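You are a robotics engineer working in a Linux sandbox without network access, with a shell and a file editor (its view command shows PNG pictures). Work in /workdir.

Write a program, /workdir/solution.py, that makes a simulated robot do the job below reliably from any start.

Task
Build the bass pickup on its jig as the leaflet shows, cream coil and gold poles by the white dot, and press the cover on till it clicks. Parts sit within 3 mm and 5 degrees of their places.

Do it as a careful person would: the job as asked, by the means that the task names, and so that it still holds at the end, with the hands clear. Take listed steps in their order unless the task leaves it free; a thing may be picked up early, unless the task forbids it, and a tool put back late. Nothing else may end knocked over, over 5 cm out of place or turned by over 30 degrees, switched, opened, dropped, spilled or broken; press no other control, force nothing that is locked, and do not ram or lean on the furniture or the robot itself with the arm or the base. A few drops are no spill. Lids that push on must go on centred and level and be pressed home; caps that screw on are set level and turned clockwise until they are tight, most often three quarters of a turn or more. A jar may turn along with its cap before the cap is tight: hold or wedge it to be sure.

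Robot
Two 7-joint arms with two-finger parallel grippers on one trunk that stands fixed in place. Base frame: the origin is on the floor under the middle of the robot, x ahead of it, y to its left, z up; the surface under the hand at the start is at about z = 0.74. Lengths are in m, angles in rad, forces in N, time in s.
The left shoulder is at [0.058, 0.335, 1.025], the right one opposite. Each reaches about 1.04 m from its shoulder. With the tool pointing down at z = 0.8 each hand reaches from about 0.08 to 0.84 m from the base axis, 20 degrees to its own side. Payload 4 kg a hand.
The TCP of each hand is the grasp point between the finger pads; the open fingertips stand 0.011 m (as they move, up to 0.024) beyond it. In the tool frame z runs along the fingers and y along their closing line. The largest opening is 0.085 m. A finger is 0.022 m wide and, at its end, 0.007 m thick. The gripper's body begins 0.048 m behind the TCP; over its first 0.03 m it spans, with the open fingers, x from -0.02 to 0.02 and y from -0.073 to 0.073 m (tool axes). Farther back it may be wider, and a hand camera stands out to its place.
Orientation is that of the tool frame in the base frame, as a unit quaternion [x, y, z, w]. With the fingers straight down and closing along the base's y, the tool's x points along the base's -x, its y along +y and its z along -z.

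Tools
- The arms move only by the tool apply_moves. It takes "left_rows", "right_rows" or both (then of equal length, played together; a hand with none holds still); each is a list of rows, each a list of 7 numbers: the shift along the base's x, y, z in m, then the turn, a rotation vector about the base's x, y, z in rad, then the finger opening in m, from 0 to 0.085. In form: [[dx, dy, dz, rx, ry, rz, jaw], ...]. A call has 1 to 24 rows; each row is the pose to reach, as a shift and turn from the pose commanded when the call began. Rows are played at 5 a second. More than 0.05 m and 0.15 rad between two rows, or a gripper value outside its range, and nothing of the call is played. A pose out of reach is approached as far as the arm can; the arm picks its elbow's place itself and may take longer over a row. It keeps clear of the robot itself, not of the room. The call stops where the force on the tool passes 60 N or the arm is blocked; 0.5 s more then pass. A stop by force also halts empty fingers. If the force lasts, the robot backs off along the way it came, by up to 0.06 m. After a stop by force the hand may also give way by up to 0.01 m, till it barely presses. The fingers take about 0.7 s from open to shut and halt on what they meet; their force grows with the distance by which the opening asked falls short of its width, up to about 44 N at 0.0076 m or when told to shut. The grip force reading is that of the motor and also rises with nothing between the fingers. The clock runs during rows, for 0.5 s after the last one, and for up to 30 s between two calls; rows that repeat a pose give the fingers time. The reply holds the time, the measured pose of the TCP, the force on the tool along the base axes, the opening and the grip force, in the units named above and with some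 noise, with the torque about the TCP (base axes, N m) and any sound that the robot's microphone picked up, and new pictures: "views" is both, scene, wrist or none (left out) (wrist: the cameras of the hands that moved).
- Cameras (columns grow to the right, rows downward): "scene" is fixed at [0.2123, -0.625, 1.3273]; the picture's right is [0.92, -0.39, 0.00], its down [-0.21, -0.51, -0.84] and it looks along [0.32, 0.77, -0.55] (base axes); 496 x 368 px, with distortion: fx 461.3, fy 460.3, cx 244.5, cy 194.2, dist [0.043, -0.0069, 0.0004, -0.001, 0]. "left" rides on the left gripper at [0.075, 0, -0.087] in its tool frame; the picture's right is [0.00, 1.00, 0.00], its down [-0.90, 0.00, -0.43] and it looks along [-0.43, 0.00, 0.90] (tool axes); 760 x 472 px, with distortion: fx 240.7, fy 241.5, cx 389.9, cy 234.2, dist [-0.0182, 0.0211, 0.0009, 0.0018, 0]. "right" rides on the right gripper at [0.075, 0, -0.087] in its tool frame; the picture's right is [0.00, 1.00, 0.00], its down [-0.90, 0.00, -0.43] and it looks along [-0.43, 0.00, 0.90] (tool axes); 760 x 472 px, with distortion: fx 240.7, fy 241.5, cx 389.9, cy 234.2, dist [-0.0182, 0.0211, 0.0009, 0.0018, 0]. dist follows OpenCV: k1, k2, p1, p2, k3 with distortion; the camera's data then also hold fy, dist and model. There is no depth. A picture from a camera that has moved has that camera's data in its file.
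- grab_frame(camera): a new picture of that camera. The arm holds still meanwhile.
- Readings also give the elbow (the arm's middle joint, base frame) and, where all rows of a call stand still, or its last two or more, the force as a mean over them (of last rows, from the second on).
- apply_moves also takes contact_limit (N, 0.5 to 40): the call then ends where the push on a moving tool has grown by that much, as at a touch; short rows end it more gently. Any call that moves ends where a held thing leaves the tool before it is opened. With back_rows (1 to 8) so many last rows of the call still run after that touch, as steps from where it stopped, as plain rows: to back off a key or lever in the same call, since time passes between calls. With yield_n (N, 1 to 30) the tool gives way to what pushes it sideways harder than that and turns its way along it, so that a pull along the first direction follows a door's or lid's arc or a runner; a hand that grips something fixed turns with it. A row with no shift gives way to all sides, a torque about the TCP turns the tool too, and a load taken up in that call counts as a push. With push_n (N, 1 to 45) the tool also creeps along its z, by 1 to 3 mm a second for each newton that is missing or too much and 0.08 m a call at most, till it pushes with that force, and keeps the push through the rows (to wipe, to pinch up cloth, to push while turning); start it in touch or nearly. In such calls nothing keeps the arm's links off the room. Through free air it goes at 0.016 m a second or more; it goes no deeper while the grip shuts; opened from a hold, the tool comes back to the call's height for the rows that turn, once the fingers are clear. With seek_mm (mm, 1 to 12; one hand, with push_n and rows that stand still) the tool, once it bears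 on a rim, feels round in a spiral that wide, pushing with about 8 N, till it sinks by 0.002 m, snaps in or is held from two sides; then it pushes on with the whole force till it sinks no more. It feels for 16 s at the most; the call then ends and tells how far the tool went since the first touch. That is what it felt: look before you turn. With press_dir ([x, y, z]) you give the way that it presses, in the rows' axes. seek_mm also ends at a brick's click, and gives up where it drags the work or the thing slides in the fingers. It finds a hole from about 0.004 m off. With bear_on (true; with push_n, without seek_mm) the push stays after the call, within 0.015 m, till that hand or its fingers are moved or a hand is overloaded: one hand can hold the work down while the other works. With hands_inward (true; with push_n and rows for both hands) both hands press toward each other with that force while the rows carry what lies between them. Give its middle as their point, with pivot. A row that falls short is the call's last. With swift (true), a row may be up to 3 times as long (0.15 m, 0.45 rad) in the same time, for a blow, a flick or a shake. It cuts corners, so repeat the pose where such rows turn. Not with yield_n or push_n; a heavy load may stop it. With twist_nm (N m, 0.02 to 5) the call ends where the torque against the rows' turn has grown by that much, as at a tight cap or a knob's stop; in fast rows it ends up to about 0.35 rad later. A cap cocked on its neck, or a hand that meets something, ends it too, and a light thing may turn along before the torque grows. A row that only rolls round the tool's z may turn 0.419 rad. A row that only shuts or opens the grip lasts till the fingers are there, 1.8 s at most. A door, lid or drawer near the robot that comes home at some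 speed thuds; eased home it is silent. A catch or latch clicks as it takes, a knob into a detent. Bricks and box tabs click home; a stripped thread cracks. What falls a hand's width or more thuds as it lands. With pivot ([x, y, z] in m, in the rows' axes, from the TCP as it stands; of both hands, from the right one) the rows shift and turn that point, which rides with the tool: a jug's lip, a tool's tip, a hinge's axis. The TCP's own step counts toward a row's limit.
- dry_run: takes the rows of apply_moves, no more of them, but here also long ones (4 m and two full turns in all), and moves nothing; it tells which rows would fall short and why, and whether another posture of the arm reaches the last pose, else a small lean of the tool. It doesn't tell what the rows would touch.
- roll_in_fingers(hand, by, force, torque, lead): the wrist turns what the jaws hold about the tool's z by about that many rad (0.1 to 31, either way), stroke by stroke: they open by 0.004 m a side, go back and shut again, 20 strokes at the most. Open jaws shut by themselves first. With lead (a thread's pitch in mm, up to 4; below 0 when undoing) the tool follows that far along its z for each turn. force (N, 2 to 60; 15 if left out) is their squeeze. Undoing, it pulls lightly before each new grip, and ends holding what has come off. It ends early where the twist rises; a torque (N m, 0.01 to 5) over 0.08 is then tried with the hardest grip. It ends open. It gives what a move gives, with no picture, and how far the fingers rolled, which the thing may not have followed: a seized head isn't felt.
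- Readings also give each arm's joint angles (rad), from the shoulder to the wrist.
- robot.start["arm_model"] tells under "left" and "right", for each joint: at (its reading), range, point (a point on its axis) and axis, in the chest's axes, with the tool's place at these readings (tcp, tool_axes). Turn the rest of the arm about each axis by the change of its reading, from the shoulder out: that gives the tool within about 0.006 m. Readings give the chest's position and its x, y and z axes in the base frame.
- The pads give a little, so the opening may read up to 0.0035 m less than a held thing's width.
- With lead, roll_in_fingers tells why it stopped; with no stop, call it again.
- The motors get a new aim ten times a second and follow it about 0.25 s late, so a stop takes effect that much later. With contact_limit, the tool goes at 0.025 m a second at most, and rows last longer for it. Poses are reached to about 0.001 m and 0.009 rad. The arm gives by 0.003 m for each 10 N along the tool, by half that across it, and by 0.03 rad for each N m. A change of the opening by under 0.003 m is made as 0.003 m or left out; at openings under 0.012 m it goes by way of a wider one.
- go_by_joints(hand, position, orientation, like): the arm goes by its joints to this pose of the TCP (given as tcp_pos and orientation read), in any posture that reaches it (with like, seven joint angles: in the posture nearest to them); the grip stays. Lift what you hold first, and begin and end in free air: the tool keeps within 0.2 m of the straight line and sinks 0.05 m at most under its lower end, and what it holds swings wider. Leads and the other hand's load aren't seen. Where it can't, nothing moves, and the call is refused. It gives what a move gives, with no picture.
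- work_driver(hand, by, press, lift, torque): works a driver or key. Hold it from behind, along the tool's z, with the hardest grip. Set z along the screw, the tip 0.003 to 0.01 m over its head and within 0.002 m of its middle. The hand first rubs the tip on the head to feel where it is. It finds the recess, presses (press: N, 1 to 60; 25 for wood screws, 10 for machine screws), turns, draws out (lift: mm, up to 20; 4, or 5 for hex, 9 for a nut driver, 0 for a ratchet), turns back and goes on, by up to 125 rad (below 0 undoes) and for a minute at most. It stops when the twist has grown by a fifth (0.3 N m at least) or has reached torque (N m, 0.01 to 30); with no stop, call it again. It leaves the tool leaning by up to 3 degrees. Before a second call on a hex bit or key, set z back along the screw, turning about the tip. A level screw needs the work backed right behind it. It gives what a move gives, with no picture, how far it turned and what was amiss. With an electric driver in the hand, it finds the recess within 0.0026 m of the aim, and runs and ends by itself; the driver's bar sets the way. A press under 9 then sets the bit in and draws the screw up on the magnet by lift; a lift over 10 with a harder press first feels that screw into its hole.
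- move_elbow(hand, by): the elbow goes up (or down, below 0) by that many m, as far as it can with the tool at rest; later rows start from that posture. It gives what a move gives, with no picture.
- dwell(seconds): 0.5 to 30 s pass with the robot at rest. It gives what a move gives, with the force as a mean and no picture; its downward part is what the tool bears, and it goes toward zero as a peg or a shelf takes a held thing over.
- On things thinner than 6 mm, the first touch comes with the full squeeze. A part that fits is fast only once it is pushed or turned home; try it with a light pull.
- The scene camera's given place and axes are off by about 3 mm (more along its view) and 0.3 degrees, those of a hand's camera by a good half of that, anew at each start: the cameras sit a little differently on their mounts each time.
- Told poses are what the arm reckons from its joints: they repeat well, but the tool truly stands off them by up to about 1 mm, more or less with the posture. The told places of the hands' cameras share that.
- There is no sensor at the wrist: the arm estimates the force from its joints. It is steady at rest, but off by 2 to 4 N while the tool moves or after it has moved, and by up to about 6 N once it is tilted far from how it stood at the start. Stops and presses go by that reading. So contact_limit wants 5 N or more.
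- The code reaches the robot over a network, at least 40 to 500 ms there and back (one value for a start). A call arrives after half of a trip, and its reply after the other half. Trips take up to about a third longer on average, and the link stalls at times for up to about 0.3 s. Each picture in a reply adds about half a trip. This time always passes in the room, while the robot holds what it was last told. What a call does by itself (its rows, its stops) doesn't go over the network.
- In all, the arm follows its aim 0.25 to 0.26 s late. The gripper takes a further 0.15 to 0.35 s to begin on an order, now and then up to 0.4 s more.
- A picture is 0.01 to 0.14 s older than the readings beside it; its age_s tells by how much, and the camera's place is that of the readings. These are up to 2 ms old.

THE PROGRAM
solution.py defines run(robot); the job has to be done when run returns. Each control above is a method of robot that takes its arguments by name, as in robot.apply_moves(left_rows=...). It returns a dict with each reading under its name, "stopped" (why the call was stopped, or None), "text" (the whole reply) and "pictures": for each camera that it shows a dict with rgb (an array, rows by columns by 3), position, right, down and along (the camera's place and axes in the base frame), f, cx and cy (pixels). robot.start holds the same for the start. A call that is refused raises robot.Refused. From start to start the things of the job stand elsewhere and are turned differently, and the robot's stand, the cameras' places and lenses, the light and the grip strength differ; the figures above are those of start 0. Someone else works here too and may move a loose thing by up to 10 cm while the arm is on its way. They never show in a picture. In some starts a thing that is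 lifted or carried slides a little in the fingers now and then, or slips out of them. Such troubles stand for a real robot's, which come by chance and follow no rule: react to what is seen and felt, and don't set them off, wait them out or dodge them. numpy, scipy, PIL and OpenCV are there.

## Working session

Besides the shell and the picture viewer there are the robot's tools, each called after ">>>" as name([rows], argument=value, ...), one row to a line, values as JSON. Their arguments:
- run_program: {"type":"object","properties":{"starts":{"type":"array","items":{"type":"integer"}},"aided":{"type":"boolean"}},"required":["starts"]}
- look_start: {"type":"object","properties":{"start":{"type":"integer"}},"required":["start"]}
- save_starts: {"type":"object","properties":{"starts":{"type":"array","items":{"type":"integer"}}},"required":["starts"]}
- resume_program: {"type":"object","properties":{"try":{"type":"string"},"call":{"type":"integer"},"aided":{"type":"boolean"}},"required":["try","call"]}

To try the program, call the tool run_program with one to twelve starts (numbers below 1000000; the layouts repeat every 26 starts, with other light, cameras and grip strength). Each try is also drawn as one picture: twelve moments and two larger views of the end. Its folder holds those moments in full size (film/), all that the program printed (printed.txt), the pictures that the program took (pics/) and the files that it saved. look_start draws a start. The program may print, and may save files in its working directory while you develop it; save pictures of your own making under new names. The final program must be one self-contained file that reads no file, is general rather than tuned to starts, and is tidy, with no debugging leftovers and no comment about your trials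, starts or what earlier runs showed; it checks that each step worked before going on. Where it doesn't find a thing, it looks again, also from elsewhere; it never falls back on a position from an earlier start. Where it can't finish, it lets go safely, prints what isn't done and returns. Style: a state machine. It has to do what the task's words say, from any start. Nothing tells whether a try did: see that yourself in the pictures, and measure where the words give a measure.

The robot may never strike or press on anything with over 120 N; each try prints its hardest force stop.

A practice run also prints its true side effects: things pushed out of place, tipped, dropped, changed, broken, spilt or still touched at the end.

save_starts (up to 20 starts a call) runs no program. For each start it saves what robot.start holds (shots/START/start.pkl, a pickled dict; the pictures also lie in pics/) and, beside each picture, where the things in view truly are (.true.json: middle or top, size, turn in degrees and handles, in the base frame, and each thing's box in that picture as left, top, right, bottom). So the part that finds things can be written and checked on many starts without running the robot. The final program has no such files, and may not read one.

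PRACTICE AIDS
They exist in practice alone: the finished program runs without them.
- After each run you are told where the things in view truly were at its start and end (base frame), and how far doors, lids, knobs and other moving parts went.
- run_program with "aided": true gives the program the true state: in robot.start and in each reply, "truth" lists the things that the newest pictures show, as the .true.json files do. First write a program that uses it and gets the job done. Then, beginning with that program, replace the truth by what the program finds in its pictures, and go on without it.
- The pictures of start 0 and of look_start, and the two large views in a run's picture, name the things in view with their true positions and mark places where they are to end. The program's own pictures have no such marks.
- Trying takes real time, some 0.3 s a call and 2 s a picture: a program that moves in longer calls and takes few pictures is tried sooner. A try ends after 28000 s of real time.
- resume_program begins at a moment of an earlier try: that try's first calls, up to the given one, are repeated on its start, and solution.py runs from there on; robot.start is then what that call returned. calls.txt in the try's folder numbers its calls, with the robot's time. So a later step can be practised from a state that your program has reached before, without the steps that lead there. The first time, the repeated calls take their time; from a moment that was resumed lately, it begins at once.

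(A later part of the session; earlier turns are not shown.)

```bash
            slide = -np.sign(pitch) * (POLE_LENGTH / 2 - corner + PAD_HALF * np.cos(pitch))
            yield lifted_clear(grasp_pose(frame, width, 0, slide, pitch), width, foot), 0, False


class Surroundings:
    """What a hand has to keep clear of while it handles one thing."""
    GAPS, COSTS = millimetres(7, 4, 2, 1), (0, 1, 4, 10)

    def __init__(self, bench, thing=None):
        self.bench, self.heights = bench, bench.heights(without=thing)
        self.grown = [cv2.dilate(self.heights, disc(gap, bench.fine.cell)) for gap in self.GAPS]

    def cost(self, points):
        """The less room the points have, the higher; infinite if they would touch."""
        cells = self.bench.fine.cells(points)[None]
        above = points[:, 2] - self.bench.floor - 0.4 * MM
        return next((cost for cost, heights in zip(self.COSTS, self.grown)
                     if (sample(heights, cells, cv2.INTER_NEAREST)[0] < above).all()), np.inf)


def seat_pose(hand, held, seat):
    """The tool pose that puts a held part on its seat, the way round that suits the arm."""
    return min((seat @ turn @ inverse(held.place) for turn in (np.eye(4), HALF_TURN)),
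               key=lambda tool: abs(hand.angles(tool)[2] - 140 * DEG))


def grasps_of(around, hands, thing, seat):
    """All feasible grasps of a thing, the cheapest first; with no seat, it is only to be moved."""
    if isinstance(thing.shape, Pole):
        poses = lying_grasps(thing) if thing.on_its_side else standing_grasps(thing)
    else:
        poses = block_grasps(thing)
    width, grasps, detour = width_of(thing), [], 9
    onward = {hand: detour if seat is None else hand.strain(seat_pose(
        hand, Thing(thing.shape, inverse(grasp_pose(np.eye(4), width, 25 * MM))), seat)) for hand in hands}
    for (tool, cost, fits), hand in product(poses, hands):
        fits = fits and onward[hand] < detour
        cost += hand.strain(tool) + (onward[hand] if fits else detour)
        for margin, extra in ((14 * MM, 0), (7 * MM, 1.5)):
            if cost < np.inf:
                total = cost + extra + around.cost(carry(tool, hand_points(width + margin, width)))
                if total < np.inf:
                    grasps.append(Grasp(hand, thing, tool, width + margin, fits, total))
    return sorted(grasps, key=lambda grasp: grasp.cost)


def rest_pose(held, on_its_side):
    """How a held thing is to be let go at the origin so that it comes to rest the right way up."""
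    if not on_its_side:
        return np.eye(4)
    if not isinstance(held.shape, Pole):
        tipped = pose(turn=(-np.sign(held.place[2, 1]) * 52 * DEG, 0, 0))
        return raised(tipped, -Thing(held.shape, tipped).corners()[:, 2].min())
    if abs(held.place[2, 2]) < 0.3:
        return lying_pose(0, 0, 0, 0) @ flat(0, 0, 0, np.pi * (held.place[2, 0] < 0))
    return np.eye(4) if held.place[2, 2] < 0 else pose((0, 0, POLE_LENGTH), (np.pi, 0, 0))


def free_spot(around, hands, hand, thing, held, shunned):
    """A tool pose that sets a thing down on a clear part of the table, in easy reach."""
    bench, plan, width = around.bench, around.bench.fine, width_of(thing)
    room = inland((around.heights == 0) & (bench.table > 0), plan.cell) - thing.shape.size[0] / 2
    handy = bench.jig.middle[:2] * (1, 0.5) - (0.14, 0)
    rating = np.interp(room, (0, 0.015, 0.045), (1000, 3, 0)) + 15 * np.linalg.norm(plan.xy - handy, axis=2)
    for point in [thing.middle] + shunned:
        rating += 10 * (np.linalg.norm(plan.xy - point[:2], axis=2) < 0.04)
    best, found = np.inf, None
    for cell, yaw in product(plan.peaks(-rating.astype(np.float32), 20 * MM, -30, 8), np.arange(24) * 15 * DEG):
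        laid = Thing(thing.shape, flat(*plan.xy[cell], bench.floor, yaw) @ rest_pose(held, thing.on_its_side))
        tool = lifted_clear(laid.place @ inverse(held.place), width, bench.floor)
        cost = rating[cell] + hand.strain(tool)
        if cost < best:
            cost += around.cost(carry(tool, hand_points(width + 14 * MM, width)))
            if laid.on_its_side and isinstance(thing.shape, Pole):
                cost += min(other.strain(next_tool) + extra + around.cost(
                    carry(next_tool, hand_points(width + 14 * MM, width)))
                    for (next_tool, extra, _), other in product(lying_grasps(laid), hands))
            if cost < best:
                best, found = cost, tool
    return found
EOF
cat > p7_job.py <<'EOF'


# --------------------------------------------------------------------------------------
# The job
# --------------------------------------------------------------------------------------

@dataclass(eq=False)
class Step:
    """A step of the leaflet. The heights are those of the part's foot above its seat."""
    shape: Shape
    seat: np.ndarray        # on the jig's top, with the white dot toward +y
    base: Shape             # the part that locates it
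    entry: float            # where it first meets its guides
    guided: float           # below this, the guides hold it
    release: float          # where it is let go
    play: float             # how far off it may be and still find its guides


STEPS = ([Step(PLATE, millimetres(0, 0, 0), JIG, *millimetres(8, 3, -1, 1.3)),
          Step(BAR, millimetres(0, 0, 1.5), PLATE, *millimetres(4, 1.6, -0.5, 1.0)),
          Step(CREAM, millimetres(0, 11.3, 7.5), PLATE, *millimetres(10, 6, -0.5, 1.0)),
          Step(BLACK, millimetres(0, -11.3, 7.5), PLATE, *millimetres(10, 7.8, 6, 1.0))]
         + [Step(metal, np.array([x, side * ROW_OFFSET, 1.5 * MM]), coil, *millimetres(19, 15, 10, 1.1))
            for metal, coil, side in ((GOLD, CREAM, 1), (SILVER, BLACK, -1)) for x in HOLE_ROW]
         + [Step(COVER, millimetres(0, 0, 1.5), PLATE, *millimetres(22, 9, 1, 0.8))])
NUDGES = [(0, 0), (0, 0), (0, 1), (0, -1), (1, 0), (-1, 0), (1.2, 1.2), (-1.2, -1.2), (1.2, -1.2), (-1.2, 1.2)]
TRAVEL_HEIGHT = 0.115
HOVER = 0.04
SETBACKS_ALLOWED = 14


class GiveUp(Exception):
    """The job cannot be carried on."""


class Builder:
    """The state machine: each state is a method that returns the next state.

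    prepare > calibrate > take_stock > choose > inspect > pick > align > insert > check > choose ...
    A part that cannot go straight to its seat goes pick > set_down > choose. One that is missing
    or has fallen leads through recover or survey to take_stock. The last check leads to press.
    """

    def __init__(self, robot):
        self.robot = robot
        self.hands = [Hand(robot, name) for name in ("left", "right")]
        self.bench = Bench()
        self.views, self.scans = [], 0
        self.grasp = self.held = self.goal = None
        self.setbacks, self.barred, self.doubted = 0, [], []
        self.tapped = self.clicked = False

    def run(self):
        state = self.prepare
        try:
            while state:
                state = state()
        except (GiveUp, self.robot.Refused) as reason:
            self.give_up(reason)

    # ---- helpers -------------------------------------------------------------------

    @property
    def step(self):
        return STEPS[min(len(self.bench.built), len(STEPS) - 1)]

    @property
    def hand(self):
        return self.grasp.hand

    def setback(self, what):
        print(f"{self.step.shape.name}: {what}")
        self.setbacks += 1
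        if self.setbacks > SETBACKS_ALLOWED:
            raise GiveUp(what)

    def seat(self):
        """Where the present part's foot has to go, following the part that locates it."""
        step, top = self.step, self.bench.jig.place @ pose((0, 0, JIG.size[2]))
        seat = top @ pose(step.seat)
        for earlier, thing in zip(STEPS, self.bench.built):
            if thing.shape is step.base:
                seat = thing.place @ pose(step.seat - earlier.seat)
        return flat(*seat[:2, 3], top[2, 3] + step.seat[2], yaw_of(seat))

    def seen_jig(self, views, hidden=()):
        """What carries a pose of the bench to where these views show it, by the jig's marks."""
        place = self.bench.jig.place
        return refine(views, JIG_MARKS, place, freedom(1, 1, 0.3, yaw=0.3), hidden, (3, 2, 1.25)) @ inverse(place)

    def way(self, hand, goal):
        return hand.route(goal, self.bench.floor + TRAVEL_HEIGHT)

    def park_pose(self, hand):
        return tool_pose((0.36, hand.side * 0.45, self.bench.floor + 0.22), hand.side * 70 * DEG)

    def park(self, hand):
        for _ in range(3):
            if not close(hand.aim, self.park_pose(hand), 0.02, 0.2):
                hand.move(*self.way(hand, self.park_pose(hand)))

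    def make_room(self, hand):
        for other in self.hands:
            if other is not hand:
                self.park(other)

    def rise(self, hand, height):
        for _ in range(2):
            if hand.aim[2, 3] < height - MM:
                hand.move(raised(hand.aim, height - hand.aim[2, 3]))

    def scan(self, variant=0):
        """Pictures of the whole table; each variant takes them from other places."""
        views, height = [], self.bench.floor + 0.135
        for hand in self.hands:
            self.rise(hand, height)
            hand.untangle(self.park_pose(hand))
            hand.jaw = OPEN
        dx, dy, yaw = ((0, 0, 15), (-0.06, 0.07, 30), (-0.03, -0.07, 25))[variant % 3]
        columns = [(0.42 + dx, 0), (0.56 + dx, 0), (0.72 + dx, 0.2)]
        for ys, order in (((0.3, -0.1), columns), ((0.1, -0.3), columns[::-1])):
            for x, lean in order:
                views += look_together(self.hands, [
                    hand.pulled_in(tool_pose((x, y + dy, height), hand.side * yaw * DEG, (lean, 0)))
                    for hand, y in zip(self.hands, ys)])
        return views

    def look_over(self, hand, point, count):
        """Close pictures of a place from several sides."""
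        over = tool_pose((*point[:2], self.bench.floor + 0.095), hand.side * np.pi / 2)
        self.rise(hand, over[2, 3])
        return [hand.look(hand.pulled_in(over @ pose(offset)), jaw=OPEN)
                for offset in millimetres((-25, -20, 0), (-90, 30, 0), (-80, -55, 0), (-20, 55, 0))[:count]]

    def carry_to(self, goal, look=False):
        """Takes the held thing to a pose, no higher over the table than a clear way needs."""
        hand, around, size = self.hand, Surroundings(self.bench), self.held.shape.size
        points = np.vstack([hand_points(self.grasp.width, self.grasp.width),
                            carry(self.held.place, skin(size * (-0.5, -0.5, 0), size * (0.5, 0.5, 1), 6 * MM))])
        for height in self.bench.floor + np.arange(0.055, 0.2, 0.008):
            corners = hand.route(goal, height)
            poses = [corners[0]] + hand.path(corners[1:2], 0.01, corners[0])
            if all(around.cost(carry(raised(tool, -5 * MM), points)) == 0
                   and carry(tool, points)[:, 2].min() > self.bench.floor + POLE_LENGTH + 5 * MM for tool in poses):
                break
        return hand.move(*corners, step=0.03, look=look)

    def let_go(self, margin):
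        self.hand.move(jaw=max(self.hand.width, self.grasp.width) + margin)
        self.held = None

    # ---- states --------------------------------------------------------------------

    def prepare(self):
        """Looks for the jig."""
        self.views = self.scan(self.setbacks)
        self.bench.jig = find_jig(self.views, self.bench.coarse, self.bench.floor)
        if self.bench.jig is None:
            self.setback("the jig is not in sight")
            return self.prepare
        return self.calibrate

    def calibrate(self):
        """Each hand feels the jig's height and sets its camera by the jig's screws and dot."""
        bench, jigs = self.bench, []
        top = bench.jig.place @ pose((0, 0, JIG.size[2]))
        for hand in self.hands:
            self.make_room(hand)
            above = tool_pose(top[:3, 3] + (0, 0, 0.05), hand.side * np.pi / 2)
            hand.move(*self.way(hand, hand.pulled_in(above)), jaw=0.02)
            touched = hand.lower(top[2, 3] + 0.012, slow=0.022, limit=6) > 2 * MM
            jig = Thing(JIG, raised(bench.jig.place, hand.tool[2, 3] - tip_length(hand.width) - top[2, 3]))
            self.rise(hand, top[2, 3] + 0.055)
            views = [hand.look(hand.pulled_in(tool_pose(top[:3, 3] + (0, 0, height), hand.side * yaw * DEG)
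                                              @ pose((-0.055, 0, 0))), jaw=OPEN)
                     for yaw, height in ((15, 0.055), (90, 0.055), (180, 0.055), (90, 0.12))]
            if calibrate(hand, views, jig) < 0.7 or not touched:
                self.setback("the jig is not where it seemed to be")
                return self.prepare
            jigs.append(jig.place)
        middle = np.mean([place[:3, 3] for place in jigs], 0)
        bench.floor = middle[2]
        bench.jig.place = flat(*middle, yaw_of(jigs[0] + jigs[1]))
        for hand, place in zip(self.hands, jigs):
            hand.correct(middle - place[:3, 3])
            print(hand.name, "bias", np.round(hand.bias / MM, 1), bench.floor)  # DEV
        for view in self.views:
            view.tool = shifted(view.tool, view.hand.bias)
        return self.take_stock

    def survey(self):
        """Looks over the whole table again, from other places if the last look found nothing."""
        self.views += self.scan(self.scans)
        return self.take_stock

    def take_stock(self):
        self.bench.take_stock(self.views, [step.shape for step in STEPS[len(self.bench.built):]], self.doubted)
        self.scans += 1
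        return self.choose

    def plan(self, things, seat):
        """The best grasp of any of these things."""
        options = []
        for thing in things:
            around = Surroundings(self.bench, thing)
            grasps = [grasp for grasp in grasps_of(around, self.hands, thing, seat)
                      if not any(hand is grasp.hand and close(tool, grasp.tool, 8 * MM, 0.1)
                                 for hand, tool in self.barred)]
            options += [(grasp, around) for grasp in grasps[:12]]
        for grasp, around in sorted(options, key=lambda option: option[0].cost):
            if not grasp.fits:
                grasp.spot = free_spot(around, self.hands, grasp.hand, grasp.thing,
                                       in_jaws(grasp.thing, grasp.tool), self.doubted)
            if grasp.fits or grasp.spot is not None:
                return grasp
        return None

    def choose(self):
        """Picks the next thing to take: the step's part, or else whatever is in its way."""
        bench, shape = self.bench, self.step.shape
        parts = bench.parts(shape)
        strays = bench.on_jig()
        if strays:
            choices = [(strays, self.seat() if all(thing.shape is shape for thing in strays) else None)]
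        else:
            choices = [([part for part in parts if not bench.riders(part)], self.seat())]
            choices += [([thing], None) for part in parts
                        for thing in bench.riders(part) + bench.neighbours(part, 0.05)]
        grasp = next(filter(None, (self.plan(*choice) for choice in choices)), None)
        if grasp is None:
            self.setback("cannot be got at" if parts else "not in sight")
            return self.survey
        self.grasp, self.views, self.scans = grasp, [], 0
        return self.inspect

    def inspect(self):
        """Hovers over the thing, sees whether it is still there and measures its place."""
        grasp, hand, thing = self.grasp, self.hand, self.grasp.thing
        self.make_room(hand)
        way = self.way(hand, raised(grasp.tool, HOVER))
        onward = [] if grasp.fits else [way[-1], raised(grasp.spot, HOVER), grasp.spot]
        if not (hand.reaches(way + [grasp.tool] + onward) and hand.move(*way, jaw=grasp.opening, look=True)):
            self.setback("out of reach that way")
            self.barred.append((hand, grasp.tool))
            return self.choose
        views = [hand.view()]
        place = comb(views, thing.shape, thing.place, grid(thing.sliding(3, 0), thing.sliding(0.5, 0)))
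        place = refine(views, thing.shape, place, thing.sliding(2, 3))
        merit = support(views, thing.shape, place)
        print("inspect", np.round((place - thing.place)[:3, 3] / MM, 1), round(merit, 2))  # DEV
        if merit > (0.3 if isinstance(thing.shape, Pole) else 0.5):
            grasp.tool, thing.place = place @ inverse(thing.place) @ grasp.tool, place
        elif not any(np.linalg.norm(point - thing.middle) < 4 * MM for point in self.doubted):
            self.setback("not where it was")
            self.doubted.append(thing.middle)
            return self.survey
        return self.pick

    def pick(self):
        """Goes down, shuts the jaws and feels whether the thing is between them."""
        grasp, hand, thing = self.grasp, self.hand, self.grasp.thing
        hand.move(raised(grasp.tool, HOVER - 0.01))
        short = hand.lower(grasp.tool[2, 3], slow=4 * MM)
        if short < 2.5 * MM:
            hand.move(raised(hand.aim, 0.7 * MM * bool(hand.reply["stopped"])),
                      jaw=grasp.width - GRIPS[thing.shape].squeeze)
            print("pick short", round(short / MM, 1), "width", hand.width)  # DEV
            if hand.holding and abs(hand.width - grasp.width) < 6 * MM:
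                self.held = in_jaws(thing, hand.tool)
                self.bench.loose.remove(thing)
                return self.align if grasp.fits else self.set_down
            hand.move(jaw=grasp.opening)
        self.setback("the fingers did not get it")
        self.barred.append((hand, grasp.tool))
        self.doubted.append(thing.middle)
        return self.recover

    def set_down(self):
        """Puts the held thing on a clear part of the table, to be taken afresh."""
        grasp, hand, held = self.grasp, self.hand, self.held
        for _ in range(3):
            if grasp.spot is None:
                grasp.spot = free_spot(Surroundings(self.bench), self.hands, hand, grasp.thing, held, self.doubted)
            if grasp.spot is None:
                break
            spot, grasp.spot = grasp.spot, None
            arrived = self.carry_to(raised(spot, 0.022))
            short = hand.lower(spot[2, 3] - 3 * MM, slow=0.012) - 3 * MM if arrived and hand.holding else np.inf
            print("set down short", round(short / MM, 1))  # DEV
            if not hand.holding:
                self.setback("slipped out of the fingers")
                return self.recover
            laid = Thing(held.shape, hand.tool @ held.place)
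            if short < 9 * MM:
                self.let_go(14 * MM)
                hand.move(raised(hand.aim, HOVER))
                if laid.on_its_side:
                    laid.place = raised(laid.place, -short)
                else:
                    laid.place = flat(*laid.middle[:2], self.bench.floor, yaw_of(laid.place))
                self.bench.loose.append(laid)
                return self.choose
            self.doubted.append(laid.middle)
        raise GiveUp("there is no room to set it down")

    def align(self):
        """Carries the part over its seat and measures there how it sits in the fingers."""
        hand, step, held = self.hand, self.step, self.held
        arrived = self.carry_to(raised(seat_pose(hand, held, self.seat()), step.entry + 7 * MM), look=True)
        if not hand.holding:
            self.setback("slipped out of the fingers")
            return self.recover
        view = hand.view()
        seen = held_pose(view, held) if arrived else None
        if seen is None:
            self.setback("has shifted in the fingers" if arrived else "cannot be brought to its seat so")
            return self.set_down
        held.place = inverse(view.tool) @ seen
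        shown = self.seen_jig([view], [Thing(held.shape, seen).corners(2 * MM)])
        self.goal = seat_pose(hand, held, shown @ self.seat())
        return self.insert

    def insert(self):
        """Lowers the part by feel; where it lands on a rim, lifts it and tries a little aside."""
        hand, step = self.hand, self.step
        for nudge in NUDGES:
            goal = shifted(self.goal, carry(pose(turn=turn_of(self.seat())), (*nudge, 0)) * step.play)
            hand.move(raised(goal, step.entry + 3 * MM))
            height = hand.lower(goal[2, 3] + step.release, slow=0.03) + step.release
            print("insert", nudge, round(height / MM, 1), np.round((hand.tool - goal)[:2, 3] / MM, 1))  # DEV
            if not hand.holding:
                self.setback("slipped out of the fingers")
                return self.recover
            if height < step.guided:
                self.let_go(7 * MM)
                self.tapped = False
                return self.check
            hand.move(raised(hand.aim, 3 * MM))
        self.setback("does not go in")
        return self.set_down

    def recover(self):
        """After a miss or a fall: opens the hand and looks at the place from close by."""
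        hand, self.held = self.hand, None
        place = hand.tool[:3, 3]
        if self.bench.jig.distance(place) < 0.02:
            self.tapped = False
            return self.check
        self.views = self.look_over(hand, place, 3)
        return self.survey

    def check(self):
        """Sees whether the part sits on its seat."""
        step, seat = self.step, self.seat()
        self.views = self.look_over(self.hand, self.bench.jig.middle, 2)
        expected = self.seen_jig(self.views) @ seat
        offset = seated_offset(self.views, step.shape, expected)
        if offset is None:
            self.setback("is not on its seat")
            self.views = self.look_over(self.hand, self.bench.jig.middle, 4)
            return self.survey
        high = offset[2, 3] + abs(offset[2, :2]) @ step.shape.size[:2] / 2
        if high > (5 * MM if step.shape is COVER else 2.2 * MM):
            self.setback("stands proud")
            if not self.tapped:
                return self.tap
            self.bench.loose.append(Thing(step.shape, seat @ offset))
            self.grasp = self.plan(self.bench.loose[-1:], None) or self.grasp
            return self.inspect if self.grasp.thing is self.bench.loose[-1] else self.survey
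        self.bench.built.append(Thing(step.shape, seat @ flat(*offset[:2, 3], 0, yaw_of(offset))))
        self.setbacks, self.barred, self.doubted = 0, [], []
        return self.press if step.shape is COVER else self.choose

    def fingertips_on(self, opening, along=0.0):
        """Brings the fingertips down on the top of the present part until they touch it."""
        hand, shape = self.hand, self.step.shape
        tool = grasp_pose(np.eye(4), opening, shape.face, along)
        goal = seat_pose(hand, Thing(shape, inverse(tool)), self.seat())
        hand.move(*hand.route(raised(goal, self.step.entry + 4 * MM), goal[2, 3] + 0.03), jaw=opening)
        return hand.lower(goal[2, 3] - MM, slow=0.03, limit=10) - MM

    def tap(self):
        """Pushes a part that has caught on its way down."""
        self.fingertips_on(0.036 if self.step.shape is COVER else 0.0)
        self.tapped = True
        return self.check

    def press(self):
        """Presses on both long rims of the cover, harder each time, until it clicks."""
        hand = self.hand
        for along in millimetres(0, 25, -25, 0):
            self.fingertips_on(0.036, along)
            for force in (15, 25, 35, 45):
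                hand.move(*[hand.aim] * 4, push_n=force)
                hand.aim = hand.tool
                print("press", force, hand.tool[2, 3], hand.heard)  # DEV
                if any(word in sound for sound in hand.heard for word in ("snap", "click")):
                    self.clicked = True
                    break
            self.rise(hand, hand.aim[2, 3] + 0.01)
            views = self.look_over(hand, self.bench.jig.middle, 2)
            offset = seated_offset(views, COVER, self.seen_jig(views) @ self.seat())
            if self.clicked and offset is not None and offset[2, 3] < MM and tilt_of(offset) < 1.5 * DEG:
                return self.finish
        raise GiveUp("the cover does not click home")

    def finish(self):
        for hand in self.hands:
            self.park(hand)
        print("The pickup is built and its cover has clicked home.")
        return None

    def give_up(self, reason):
        """Lets go of whatever is held, where it rests on something, and tells what is left."""
        try:
            if self.held and self.hand.holding:
                self.hand.lower(self.bench.floor + tip_length(self.hand.width), slow=0.02)
                self.let_go(10 * MM)
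            for hand in self.hands:
                self.park(hand)
        except self.robot.Refused as refusal:
            print("The hands could not be withdrawn:", refusal)
        left = [step.shape.name for step in STEPS[len(self.bench.built):]]
        print(f"Stopped ({reason}). Not done:", ", ".join(left + ["pressing the cover home"]))


def run(robot):
    Builder(robot).run()
EOF
cat >> p3_vision.py <<'EOF'


# --------------------------------------------------------------------------------------
# Parts in the hand and on their seats
# --------------------------------------------------------------------------------------

def held_pose(view, held):
    """Where the view shows a held part; None if it has slid too far to be fitted as it is."""
    expected = view.tool @ held.place
    if isinstance(held.shape, Pole):
        shape, least, limits = POLE_HEAD, 0.25, (1.5 * MM, 1)
        place = comb([view], shape, expected, grid(freedom(7), freedom(0.5)))
        place = refine([view], shape, place, freedom(1, 0.25), reaches=(1.5, 1.25))
    else:
        shape, least, limits = held.shape, 0.55, (6 * MM, 8 * DEG)
        place = comb([view], shape, expected, grid(freedom(8, 0, 6, 0, 12), freedom(1, 0, 1, 0, 2)))
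        place = refine([view], shape, place, freedom(1.5, 0.5, 1, 0.5, 1.5, 0.7))
    off = inverse(expected) @ place  # DEV
    print("held", np.round(off[:3, 3] / MM, 1), np.round(turn_of(off) / DEG, 1), round(support([view], shape, place), 2))  # DEV
    return place if support([view], shape, place) > least and close(place, expected, *limits) else None


def seated_offset(views, shape, seat):
    """How a part that is on or above its seat stands off it; None if it is not there."""
    if isinstance(shape, Pole):
        rises = np.array([seat @ pose((0, 0, z)) for z in np.arange(-1, 19, 0.5) * MM])
        place = rises[np.argmax(agreement(views, POLE_HEAD, seat, rises))]
        place = refine(views, POLE_HEAD, place, freedom(0.4, 0.4, 1), reaches=(1.5, 1.25))
        top = carry(place, ring(0, 0, POLE_LENGTH, 2 * MM, 8)[:, :3])
        bright = min(np.median(sample(view.tones, view.project(top)[None])[0, :, 0]) for view in views)
        merit, least = support(views, POLE_HEAD, place) * (bright > 0.4), 0.3
        print("bright", round(bright, 2), end=" ")  # DEV
    else:
        rises = np.array([seat @ pose((x, y, z), (0, pitch, 0)) for x, y, z, pitch in product(
            millimetres(-1, 0, 1), millimetres(-1, 0, 1), np.arange(0, 21) * MM, np.arange(-6, 7) * 1.5 * DEG)])
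        place = rises[np.argmax(agreement(views, shape, seat, rises))]
        place = refine(views, shape, place, freedom(1, 1, 1.5, 1, 1.5, 1))
        merit, least = support(views, shape, place), 0.55
    offset = inverse(seat) @ place
    print("seated", np.round(offset[:3, 3] / MM, 1), np.round(turn_of(offset) / DEG, 1), round(merit, 2))  # DEV
    return offset if merit > least and np.linalg.norm(offset[:2, 3]) < 2.5 * MM and abs(yaw_of(offset)) < 3 * DEG else None
EOF
python - <<'EOF'
s=open('/workdir/p5_bench.py').read()
s=s.replace("def take_stock(self, views, wanted):","def take_stock(self, views, wanted, doubted):").replace("self.find_poles(views, wanted)","self.find_poles(views, wanted, doubted)").replace("def find_poles(self, views, wanted):","def find_poles(self, views, wanted, doubted):")
s=s.replace('''                if merit > 0.33 and apart''','''                merit -= 0.08 * sum(np.linalg.norm(pole.middle - point) < 5 * MM for point in doubted)
                if merit > 0.33 and apart''')
open('/workdir/p5_bench.py','w').write(s)
s=open('/workdir/dev_log.py').read()
s=s.replace("set_down align insert check press'","set_down align insert check press recover tap'")
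s=s.replace("def print(*a):\n    _lines.append(' '.join(map(str, a))); open('log.txt', 'w').write('\\n'.join(_lines) + '\\n')","def print(*a, end='\\n'):\n    _lines.append(' '.join(map(str, a)) + end); open('log.txt', 'w').write(''.join(_lines))")
s=s.replace("[(t.shape.name[:6], *np.round(t.middle[:2] * 1e3).astype(int).tolist()) for t in b.loose]","' '.join(t.shape.name[:3] + str(np.round(t.middle * 1e3).astype(int).tolist()).replace(' ', '') + (f'/{tilt_of(t.place)/DEG:.0f}' if tilt_of(t.place) > .02 else '') for t in b.loose)")
s+='''
def run(robot):
    Builder(robot).run()
    _print(_lines[-1].strip()[:150], '| setbacks:', sum(l.split(':')[0] in [s.shape.name for s in STEPS] for l in _lines))
'''
open('/workdir/dev_log.py','w').write(s)
EOF
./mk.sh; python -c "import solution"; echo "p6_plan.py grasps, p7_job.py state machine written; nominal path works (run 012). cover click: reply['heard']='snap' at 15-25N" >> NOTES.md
```

```text
(no output)
```

>>> run_program(starts=[1,8])

```text
start 1: the program ran to its end; ended at 468 s after 253 calls; force stops 0; side effects: none; picture: runs/013_start1/film.png
truly, at the start (base frame, m): brass base plate middle [0.469, 0.155, 0.749], turned -113.0 degrees; ferrite bar middle [0.598, -0.01, 0.743], turned -6.0 degrees; cream coil middle [0.596, 0.274, 0.746], turned -118.0 degrees; black coil middle [0.719, 0.192, 0.746], turned 154.0 degrees; gold pole piece middle [0.726, -0.019, 0.751], turned 32.0 degrees; gold pole piece middle [0.582, 0.018, 0.751], turned 68.0 degrees; gold pole piece middle [0.494, -0.033, 0.751], turned 32.0 degrees; gold pole piece middle [0.447, -0.062, 0.751], turned 63.0 degrees; silver pole piece middle [0.523, 0.039, 0.751], turned 100.0 degrees; silver pole piece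 middle [0.557, 0.088, 0.751], turned -9.0 degrees; silver pole piece middle [0.535, -0.118, 0.751], turned -66.0 degrees; silver pole piece middle [0.627, -0.001, 0.756], turned 74.0 degrees; pickup cover middle [0.773, -0.158, 0.751], turned 10.0 degrees; pole holder middle [0.623, -0.08, 0.747], turned 0.0 degrees; switch tip middle [0.571, -0.449, 0.806], turned -90.0 degrees; knurled nut middle [0.571, -0.449, 0.791], turned -90.0 degrees
truly, at the end (base frame, m): brass base plate middle [0.639, 0.085, 0.769], turned -90.0 degrees; ferrite bar middle [0.639, 0.083, 0.766], turned -89.0 degrees; cream coil middle [0.627, 0.085, 0.776], turned -90.0 degrees; black coil middle [0.719, 0.192, 0.746], turned 154.0 degrees; gold pole piece middle [0.582, 0.018, 0.751], turned 68.0 degrees; gold pole piece middle [0.494, -0.033, 0.751], turned 32.0 degrees; gold pole piece middle [0.447, -0.062, 0.751], turned 63.0 degrees; silver pole piece middle [0.523, 0.039, 0.751], turned 100.0 degrees; silver pole piece middle [0.557, 0.088, 0.751], turned -9.0 degrees; silver pole piece middle [0.535, -0.118, 0.751], turned -66.0 degrees; silver pole piece middle [0.607, -0.02, 0.745], turned -23.0 degrees; pickup cover middle [0.773, -0.158, 0.751], turned 10.0 degrees; switch tip middle [0.571, -0.449, 0.806], turned -90.0 degrees; knurled nut middle [0.571, -0.449, 0.791], turned -90.0 degrees; black knob middle [0.578, -0.499, 0.805], turned -90.0 degrees; knurled nut middle [0.578, -0.499, 0.791], turned -90.0 degrees
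Stopped (stands proud). Not done: cream coil, black coil, gold pole, gold pole, gold pole, gold pole, silver pole, silver pole, silver pole, silver po | setbacks: 15

start 8: the program ran to its end; ended at 517 s after 268 calls; force stops 0; side effects: none; picture: runs/013_start8/film.png
truly, at the start (base frame, m): brass base plate middle [0.455, 0.304, 0.749], turned -74.0 degrees; ferrite bar middle [0.543, 0.237, 0.743], turned -100.0 degrees; cream coil middle [0.616, 0.325, 0.746], turned -92.0 degrees; black coil middle [0.701, 0.159, 0.746], turned 57.0 degrees; gold pole piece middle [0.476, 0.115, 0.751], turned 20.0 degrees; gold pole piece middle [0.32, -0.039, 0.751], turned -44.0 degrees; gold pole piece middle [0.438, -0.212, 0.751], turned 101.0 degrees; gold pole piece middle [0.553, -0.174, 0.751], turned -106.0 degrees; silver pole piece middle [0.517, 0.221, 0.745], turned 85.0 degrees; silver pole piece middle [0.429, 0.095, 0.751], turned 55.0 degrees; silver pole piece middle [0.381, 0.136, 0.751], turned -14.0 degrees; silver pole piece middle [0.731, -0.049, 0.751], turned 113.0 degrees; pickup cover middle [0.704, -0.117, 0.751], turned 89.0 degrees; pole holder middle [0.573, -0.08, 0.747], turned 0.0 degrees; switch tip middle [0.521, -0.45, 0.806], turned -90.0 degrees; knurled nut middle [0.521, -0.45, 0.791], turned -90.0 degrees
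truly, at the end (base frame, m): brass base plate middle [0.588, 0.085, 0.769], turned -90.0 degrees; ferrite bar middle [0.588, 0.083, 0.766], turned -89.0 degrees; cream coil middle [0.577, 0.085, 0.776], turned -90.0 degrees; black coil middle [0.701, 0.159, 0.746], turned 57.0 degrees; gold pole piece middle [0.476, 0.115, 0.751], turned 20.0 degrees; gold pole piece middle [0.32, -0.039, 0.751], turned -44.0 degrees; gold pole piece middle [0.438, -0.212, 0.751], turned 101.0 degrees; silver pole piece middle [0.517, 0.221, 0.745], turned 85.0 degrees; silver pole piece middle [0.429, 0.095, 0.751], turned 55.0 degrees; silver pole piece middle [0.381, 0.136, 0.751], turned -14.0 degrees; silver pole piece middle [0.731, -0.049, 0.751], turned 113.0 degrees; pickup cover middle [0.704, -0.117, 0.751], turned 89.0 degrees; switch tip middle [0.521, -0.45, 0.806], turned -90.0 degrees; knurled nut middle [0.521, -0.45, 0.791], turned -90.0 degrees; black knob middle [0.528, -0.499, 0.805], turned -90.0 degrees; new panel middle [0.529, -0.505, 0.784], turned -82.0 degrees
Stopped (stands proud). Not done: cream coil, black coil, gold pole, gold pole, gold pole, gold pole, silver pole, silver pole, silver pole, silver po | setbacks: 17
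```

```bash
cd /workdir && ls && wc -l p*.py && cat runs/013_start1/log.txt | head -150
```

```text
base.py
calib.pkl
cam.py
crop.py
dev_collect.py
dev_load.py
dev_log.py
dv.py
e1.py
fit0.py
lst.py
lst.txt
mk.sh
p1_core.py
p2_shapes.py
p3_vision.py
p4_arm.py
p5_bench.py
p6_plan.py
p7_job.py
pics
runs
shots
solution.py
start0
t1.py
t10.py
t11.py
t12.py
t2.py
t3.py
t4.py
t5.py
t6.py
t7.py
t8.py
t9.py
v
x005.npy
   83 p1_core.py
  158 p2_shapes.py
  479 p3_vision.py
  168 p4_arm.py
  122 p5_bench.py
  215 p6_plan.py
  428 p7_job.py
 1653 total
left bias [-0.2 -0.1  0. ] 0.7399999999999956
right bias [ 0.2  0.1 -0. ] 0.7399999999999956
  stock pol[623,-80,747] cov[773,-159,751] bas[469,154,749] cre[595,274,746] bla[718,192,746] fer[598,-11,743] gol[494,-34,751] gol[726,-19,751] gol[447,-62,751] gol[582,17,751] sil[557,87,751] sil[523,38,751] sil[534,-118,751] sil[628,0,756]/10
== [0] v20 t=62.6 base plate [469. 154. 749.] left twist 90 lean [-0. -0.] open 59 fits True cost 0.4 
inspect [ 0.3  0.7 -0. ] 0.86
pick short -0.4 width 0.0452
held [ 0.3 -0.1  0. ] [-0.2  0.2  0.1] 0.85
insert (0, 0) 0.0 [ 0.1 -0.1]
seated [-0.3 -0.1  0.1] [-0.1  0.6  0.1] 0.88
== [1] v24 t=95.9 ferrite bar [598. -11. 743.] right twist 47 lean [27.  3.] open 19 fits False cost 24.1 [410.  63. 769.]
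inspect [-0.3 -0.3 -0. ] 0.69
pick short -0.3 width 0.0119
set down short 0.0
== [1] v25 t=117.0 ferrite bar [443.  55. 743.] left twist 201 lean [-0.  0.] open 26 fits True cost 0.6 
inspect [0.4 0.3 0. ] 0.94
pick short 0.1 width 0.0119
held [ 1.9  0.1 -3.2] [-0.  -1.8 -0.1] 0.88
insert (0, 0) -0.6 [ 0.3 -0.5]
seated [-0.8 -0.3 -0.2] [-1.2  1.9 -0.3] 0.86
== [2] v29 t=141.9 cream coil [595. 274. 746.] left twist 68 lean [0. 0.] open 36 fits True cost 0.6 
inspect [ 0.4  0.2 -0. ] 0.97
pick short 0.2 width 0.022
held [ 0.6 -0.  -0.4] [-0.   0.  -0.1] 0.96
insert (0, 0) 2.2 [ 0.2 -0.3]
seated [-0.3 -0.3  1.5] [-0.2  2.3  0. ] 0.97
cream coil: stands proud
seated [-0.2 -0.3  1.1] [-0.2  1.9  0. ] 0.97
cream coil: stands proud
inspect [ 0.1 -0.   0. ] 0.96
pick short -0.3 width 0.022
set down short -1.0
== [2] v36 t=185.2 cream coil [433.  53. 746.] left twist 127 lean [-0.  0.] open 36 fits True cost 0.3 
inspect [-0.  -0.2 -0. ] 0.98
pick short 0.2 width 0.022
held [ 0.6 -0.  -0.3] [-0.1  0.1  0. ] 0.97
insert (0, 0) 2.6 [ 0.4 -0. ]
seated [-0.1 -0.4  1.1] [-0.3  1.8 -0. ] 0.98
cream coil: stands proud
seated [-0.1 -0.4  1. ] [-0.2  1.9  0. ] 0.98
cream coil: stands proud
inspect [ 0.2  0.2 -0. ] 0.96
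pick short -0.1 width 0.022
set down short -0.8
== [2] v43 t=228.8 cream coil [433.  54. 746.] left twist 127 lean [-0.  0.] open 36 fits True cost 0.3 
inspect [ 0.2  0.2 -0. ] 0.98
pick short -0.4 width 0.022
held [ 0.5 -0.  -0.5] [-0. -0. -0.] 0.96
insert (0, 0) 2.2 [0.3 0.2]
seated [-0.3 -0.3  1.6] [-0.   2.3  0.1] 0.98
cream coil: stands proud
seated [-0.3 -0.3  1.5] [-0.   2.3  0.1] 0.98
cream coil: stands proud
inspect [ 0.2  0.2 -0. ] 0.96
pick short -0.4 width 0.022
set down short -0.7
== [2] v50 t=272.3 cream coil [432.  54. 746.] left twist 127 lean [-0.  0.] open 36 fits True cost 0.3 
inspect [ 0.2 -0.1 -0. ] 0.98
pick short -0.4 width 0.022
held [ 0.7  0.  -1.1] [-0.  -0.4 -0. ] 0.96
insert (0, 0) 1.9 [0.2 0.3]
seated [-0.3 -0.2  1.2] [-0.1  2.   0. ] 0.97
cream coil: stands proud
seated [-0.3 -0.3  1.3] [-0.2  2.1 -0. ] 0.98
cream coil: stands proud
inspect [ 0.1  0.2 -0. ] 0.96
pick short -0.4 width 0.022
set down short -0.9
== [2] v57 t=315.6 cream coil [433.  53. 746.] left twist 127 lean [-0.  0.] open 36 fits True cost 0.3 
inspect [ 0.2 -0.5 -0. ] 0.98
pick short -0.2 width 0.022
held [ 0.2  0.  -0.3] [-0.   0.2  0. ] 0.97
insert (0, 0) 2.4 [ 0.3 -0.1]
seated [-0.4 -0.3  1.7] [-0.3  2.5 -0.1] 0.98
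cream coil: stands proud
seated [-0.4 -0.3  1.5] [-0.2  2.3 -0.1] 0.98
cream coil: stands proud
inspect [ 0.1  0.1 -0. ] 0.96
pick short -0.7 width 0.022
set down short -1.2
== [2] v64 t=359.0 cream coil [433.  54. 746.] left twist 127 lean [-0.  0.] open 36 fits True cost 0.3 
inspect [ 0.3 -0.1 -0. ] 0.98
pick short 0.2 width 0.022
held [ 0.5  0.  -0.3] [ 0. -0.  0.] 0.97
insert (0, 0) 2.1 [0.1 0.1]
seated [-0.4 -0.2  1.3] [-0.2  2.   0. ] 0.98
cream coil: stands proud
seated [-0.3 -0.2  1.2] [-0.   2.   0.1] 0.98
cream coil: stands proud
inspect [ 0.2 -0.   0. ] 0.97
pick short -0.4 width 0.022
set down short -0.8
== [2] v71 t=402.2 cream coil [432.  54. 746.] left twist 127 lean [-0.  0.] open 36 fits True cost 0.3 
inspect [ 0.3  0.3 -0. ] 0.97
pick short -0.3 width 0.022
held [ 0.2  0.  -0.5] [-0. -0. -0.] 0.97
insert (0, 0) 2.4 [0.3 0.2]
seated [-0.2 -0.3  1.5] [-0.3  2.2 -0.1] 0.98
cream coil: stands proud
seated [ 0.  -0.3  1. ] [ 0.   1.7 -0.1] 0.97
cream coil: stands proud
inspect [ 0.1  0.1 -0. ] 0.96
pick short 0.0 width 0.022
set down short -0.9
== [2] v78 t=445.8 cream coil [432.  54. 746.] left twist 127 lean [0. 0.] open 36 fits True cost 0.3 
inspect [ 0.1 -0.3 -0. ] 0.98
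pick short -0.7 width 0.022
held [ 0.2 -0.  -0.2] [-0.1  0.  -0. ] 0.96
insert (0, 0) 2.5 [0.4 0. ]
seated [-0.1 -0.5  1.7] [-0.4  2.4 -0.2] 0.98
cream coil: stands proud
Stopped (stands proud). Not done: cream coil, black coil, gold pole, gold pole, gold pole, gold pole, silver pole, silver pole, silver pole, silver pole, cover, pressing the cover home
```

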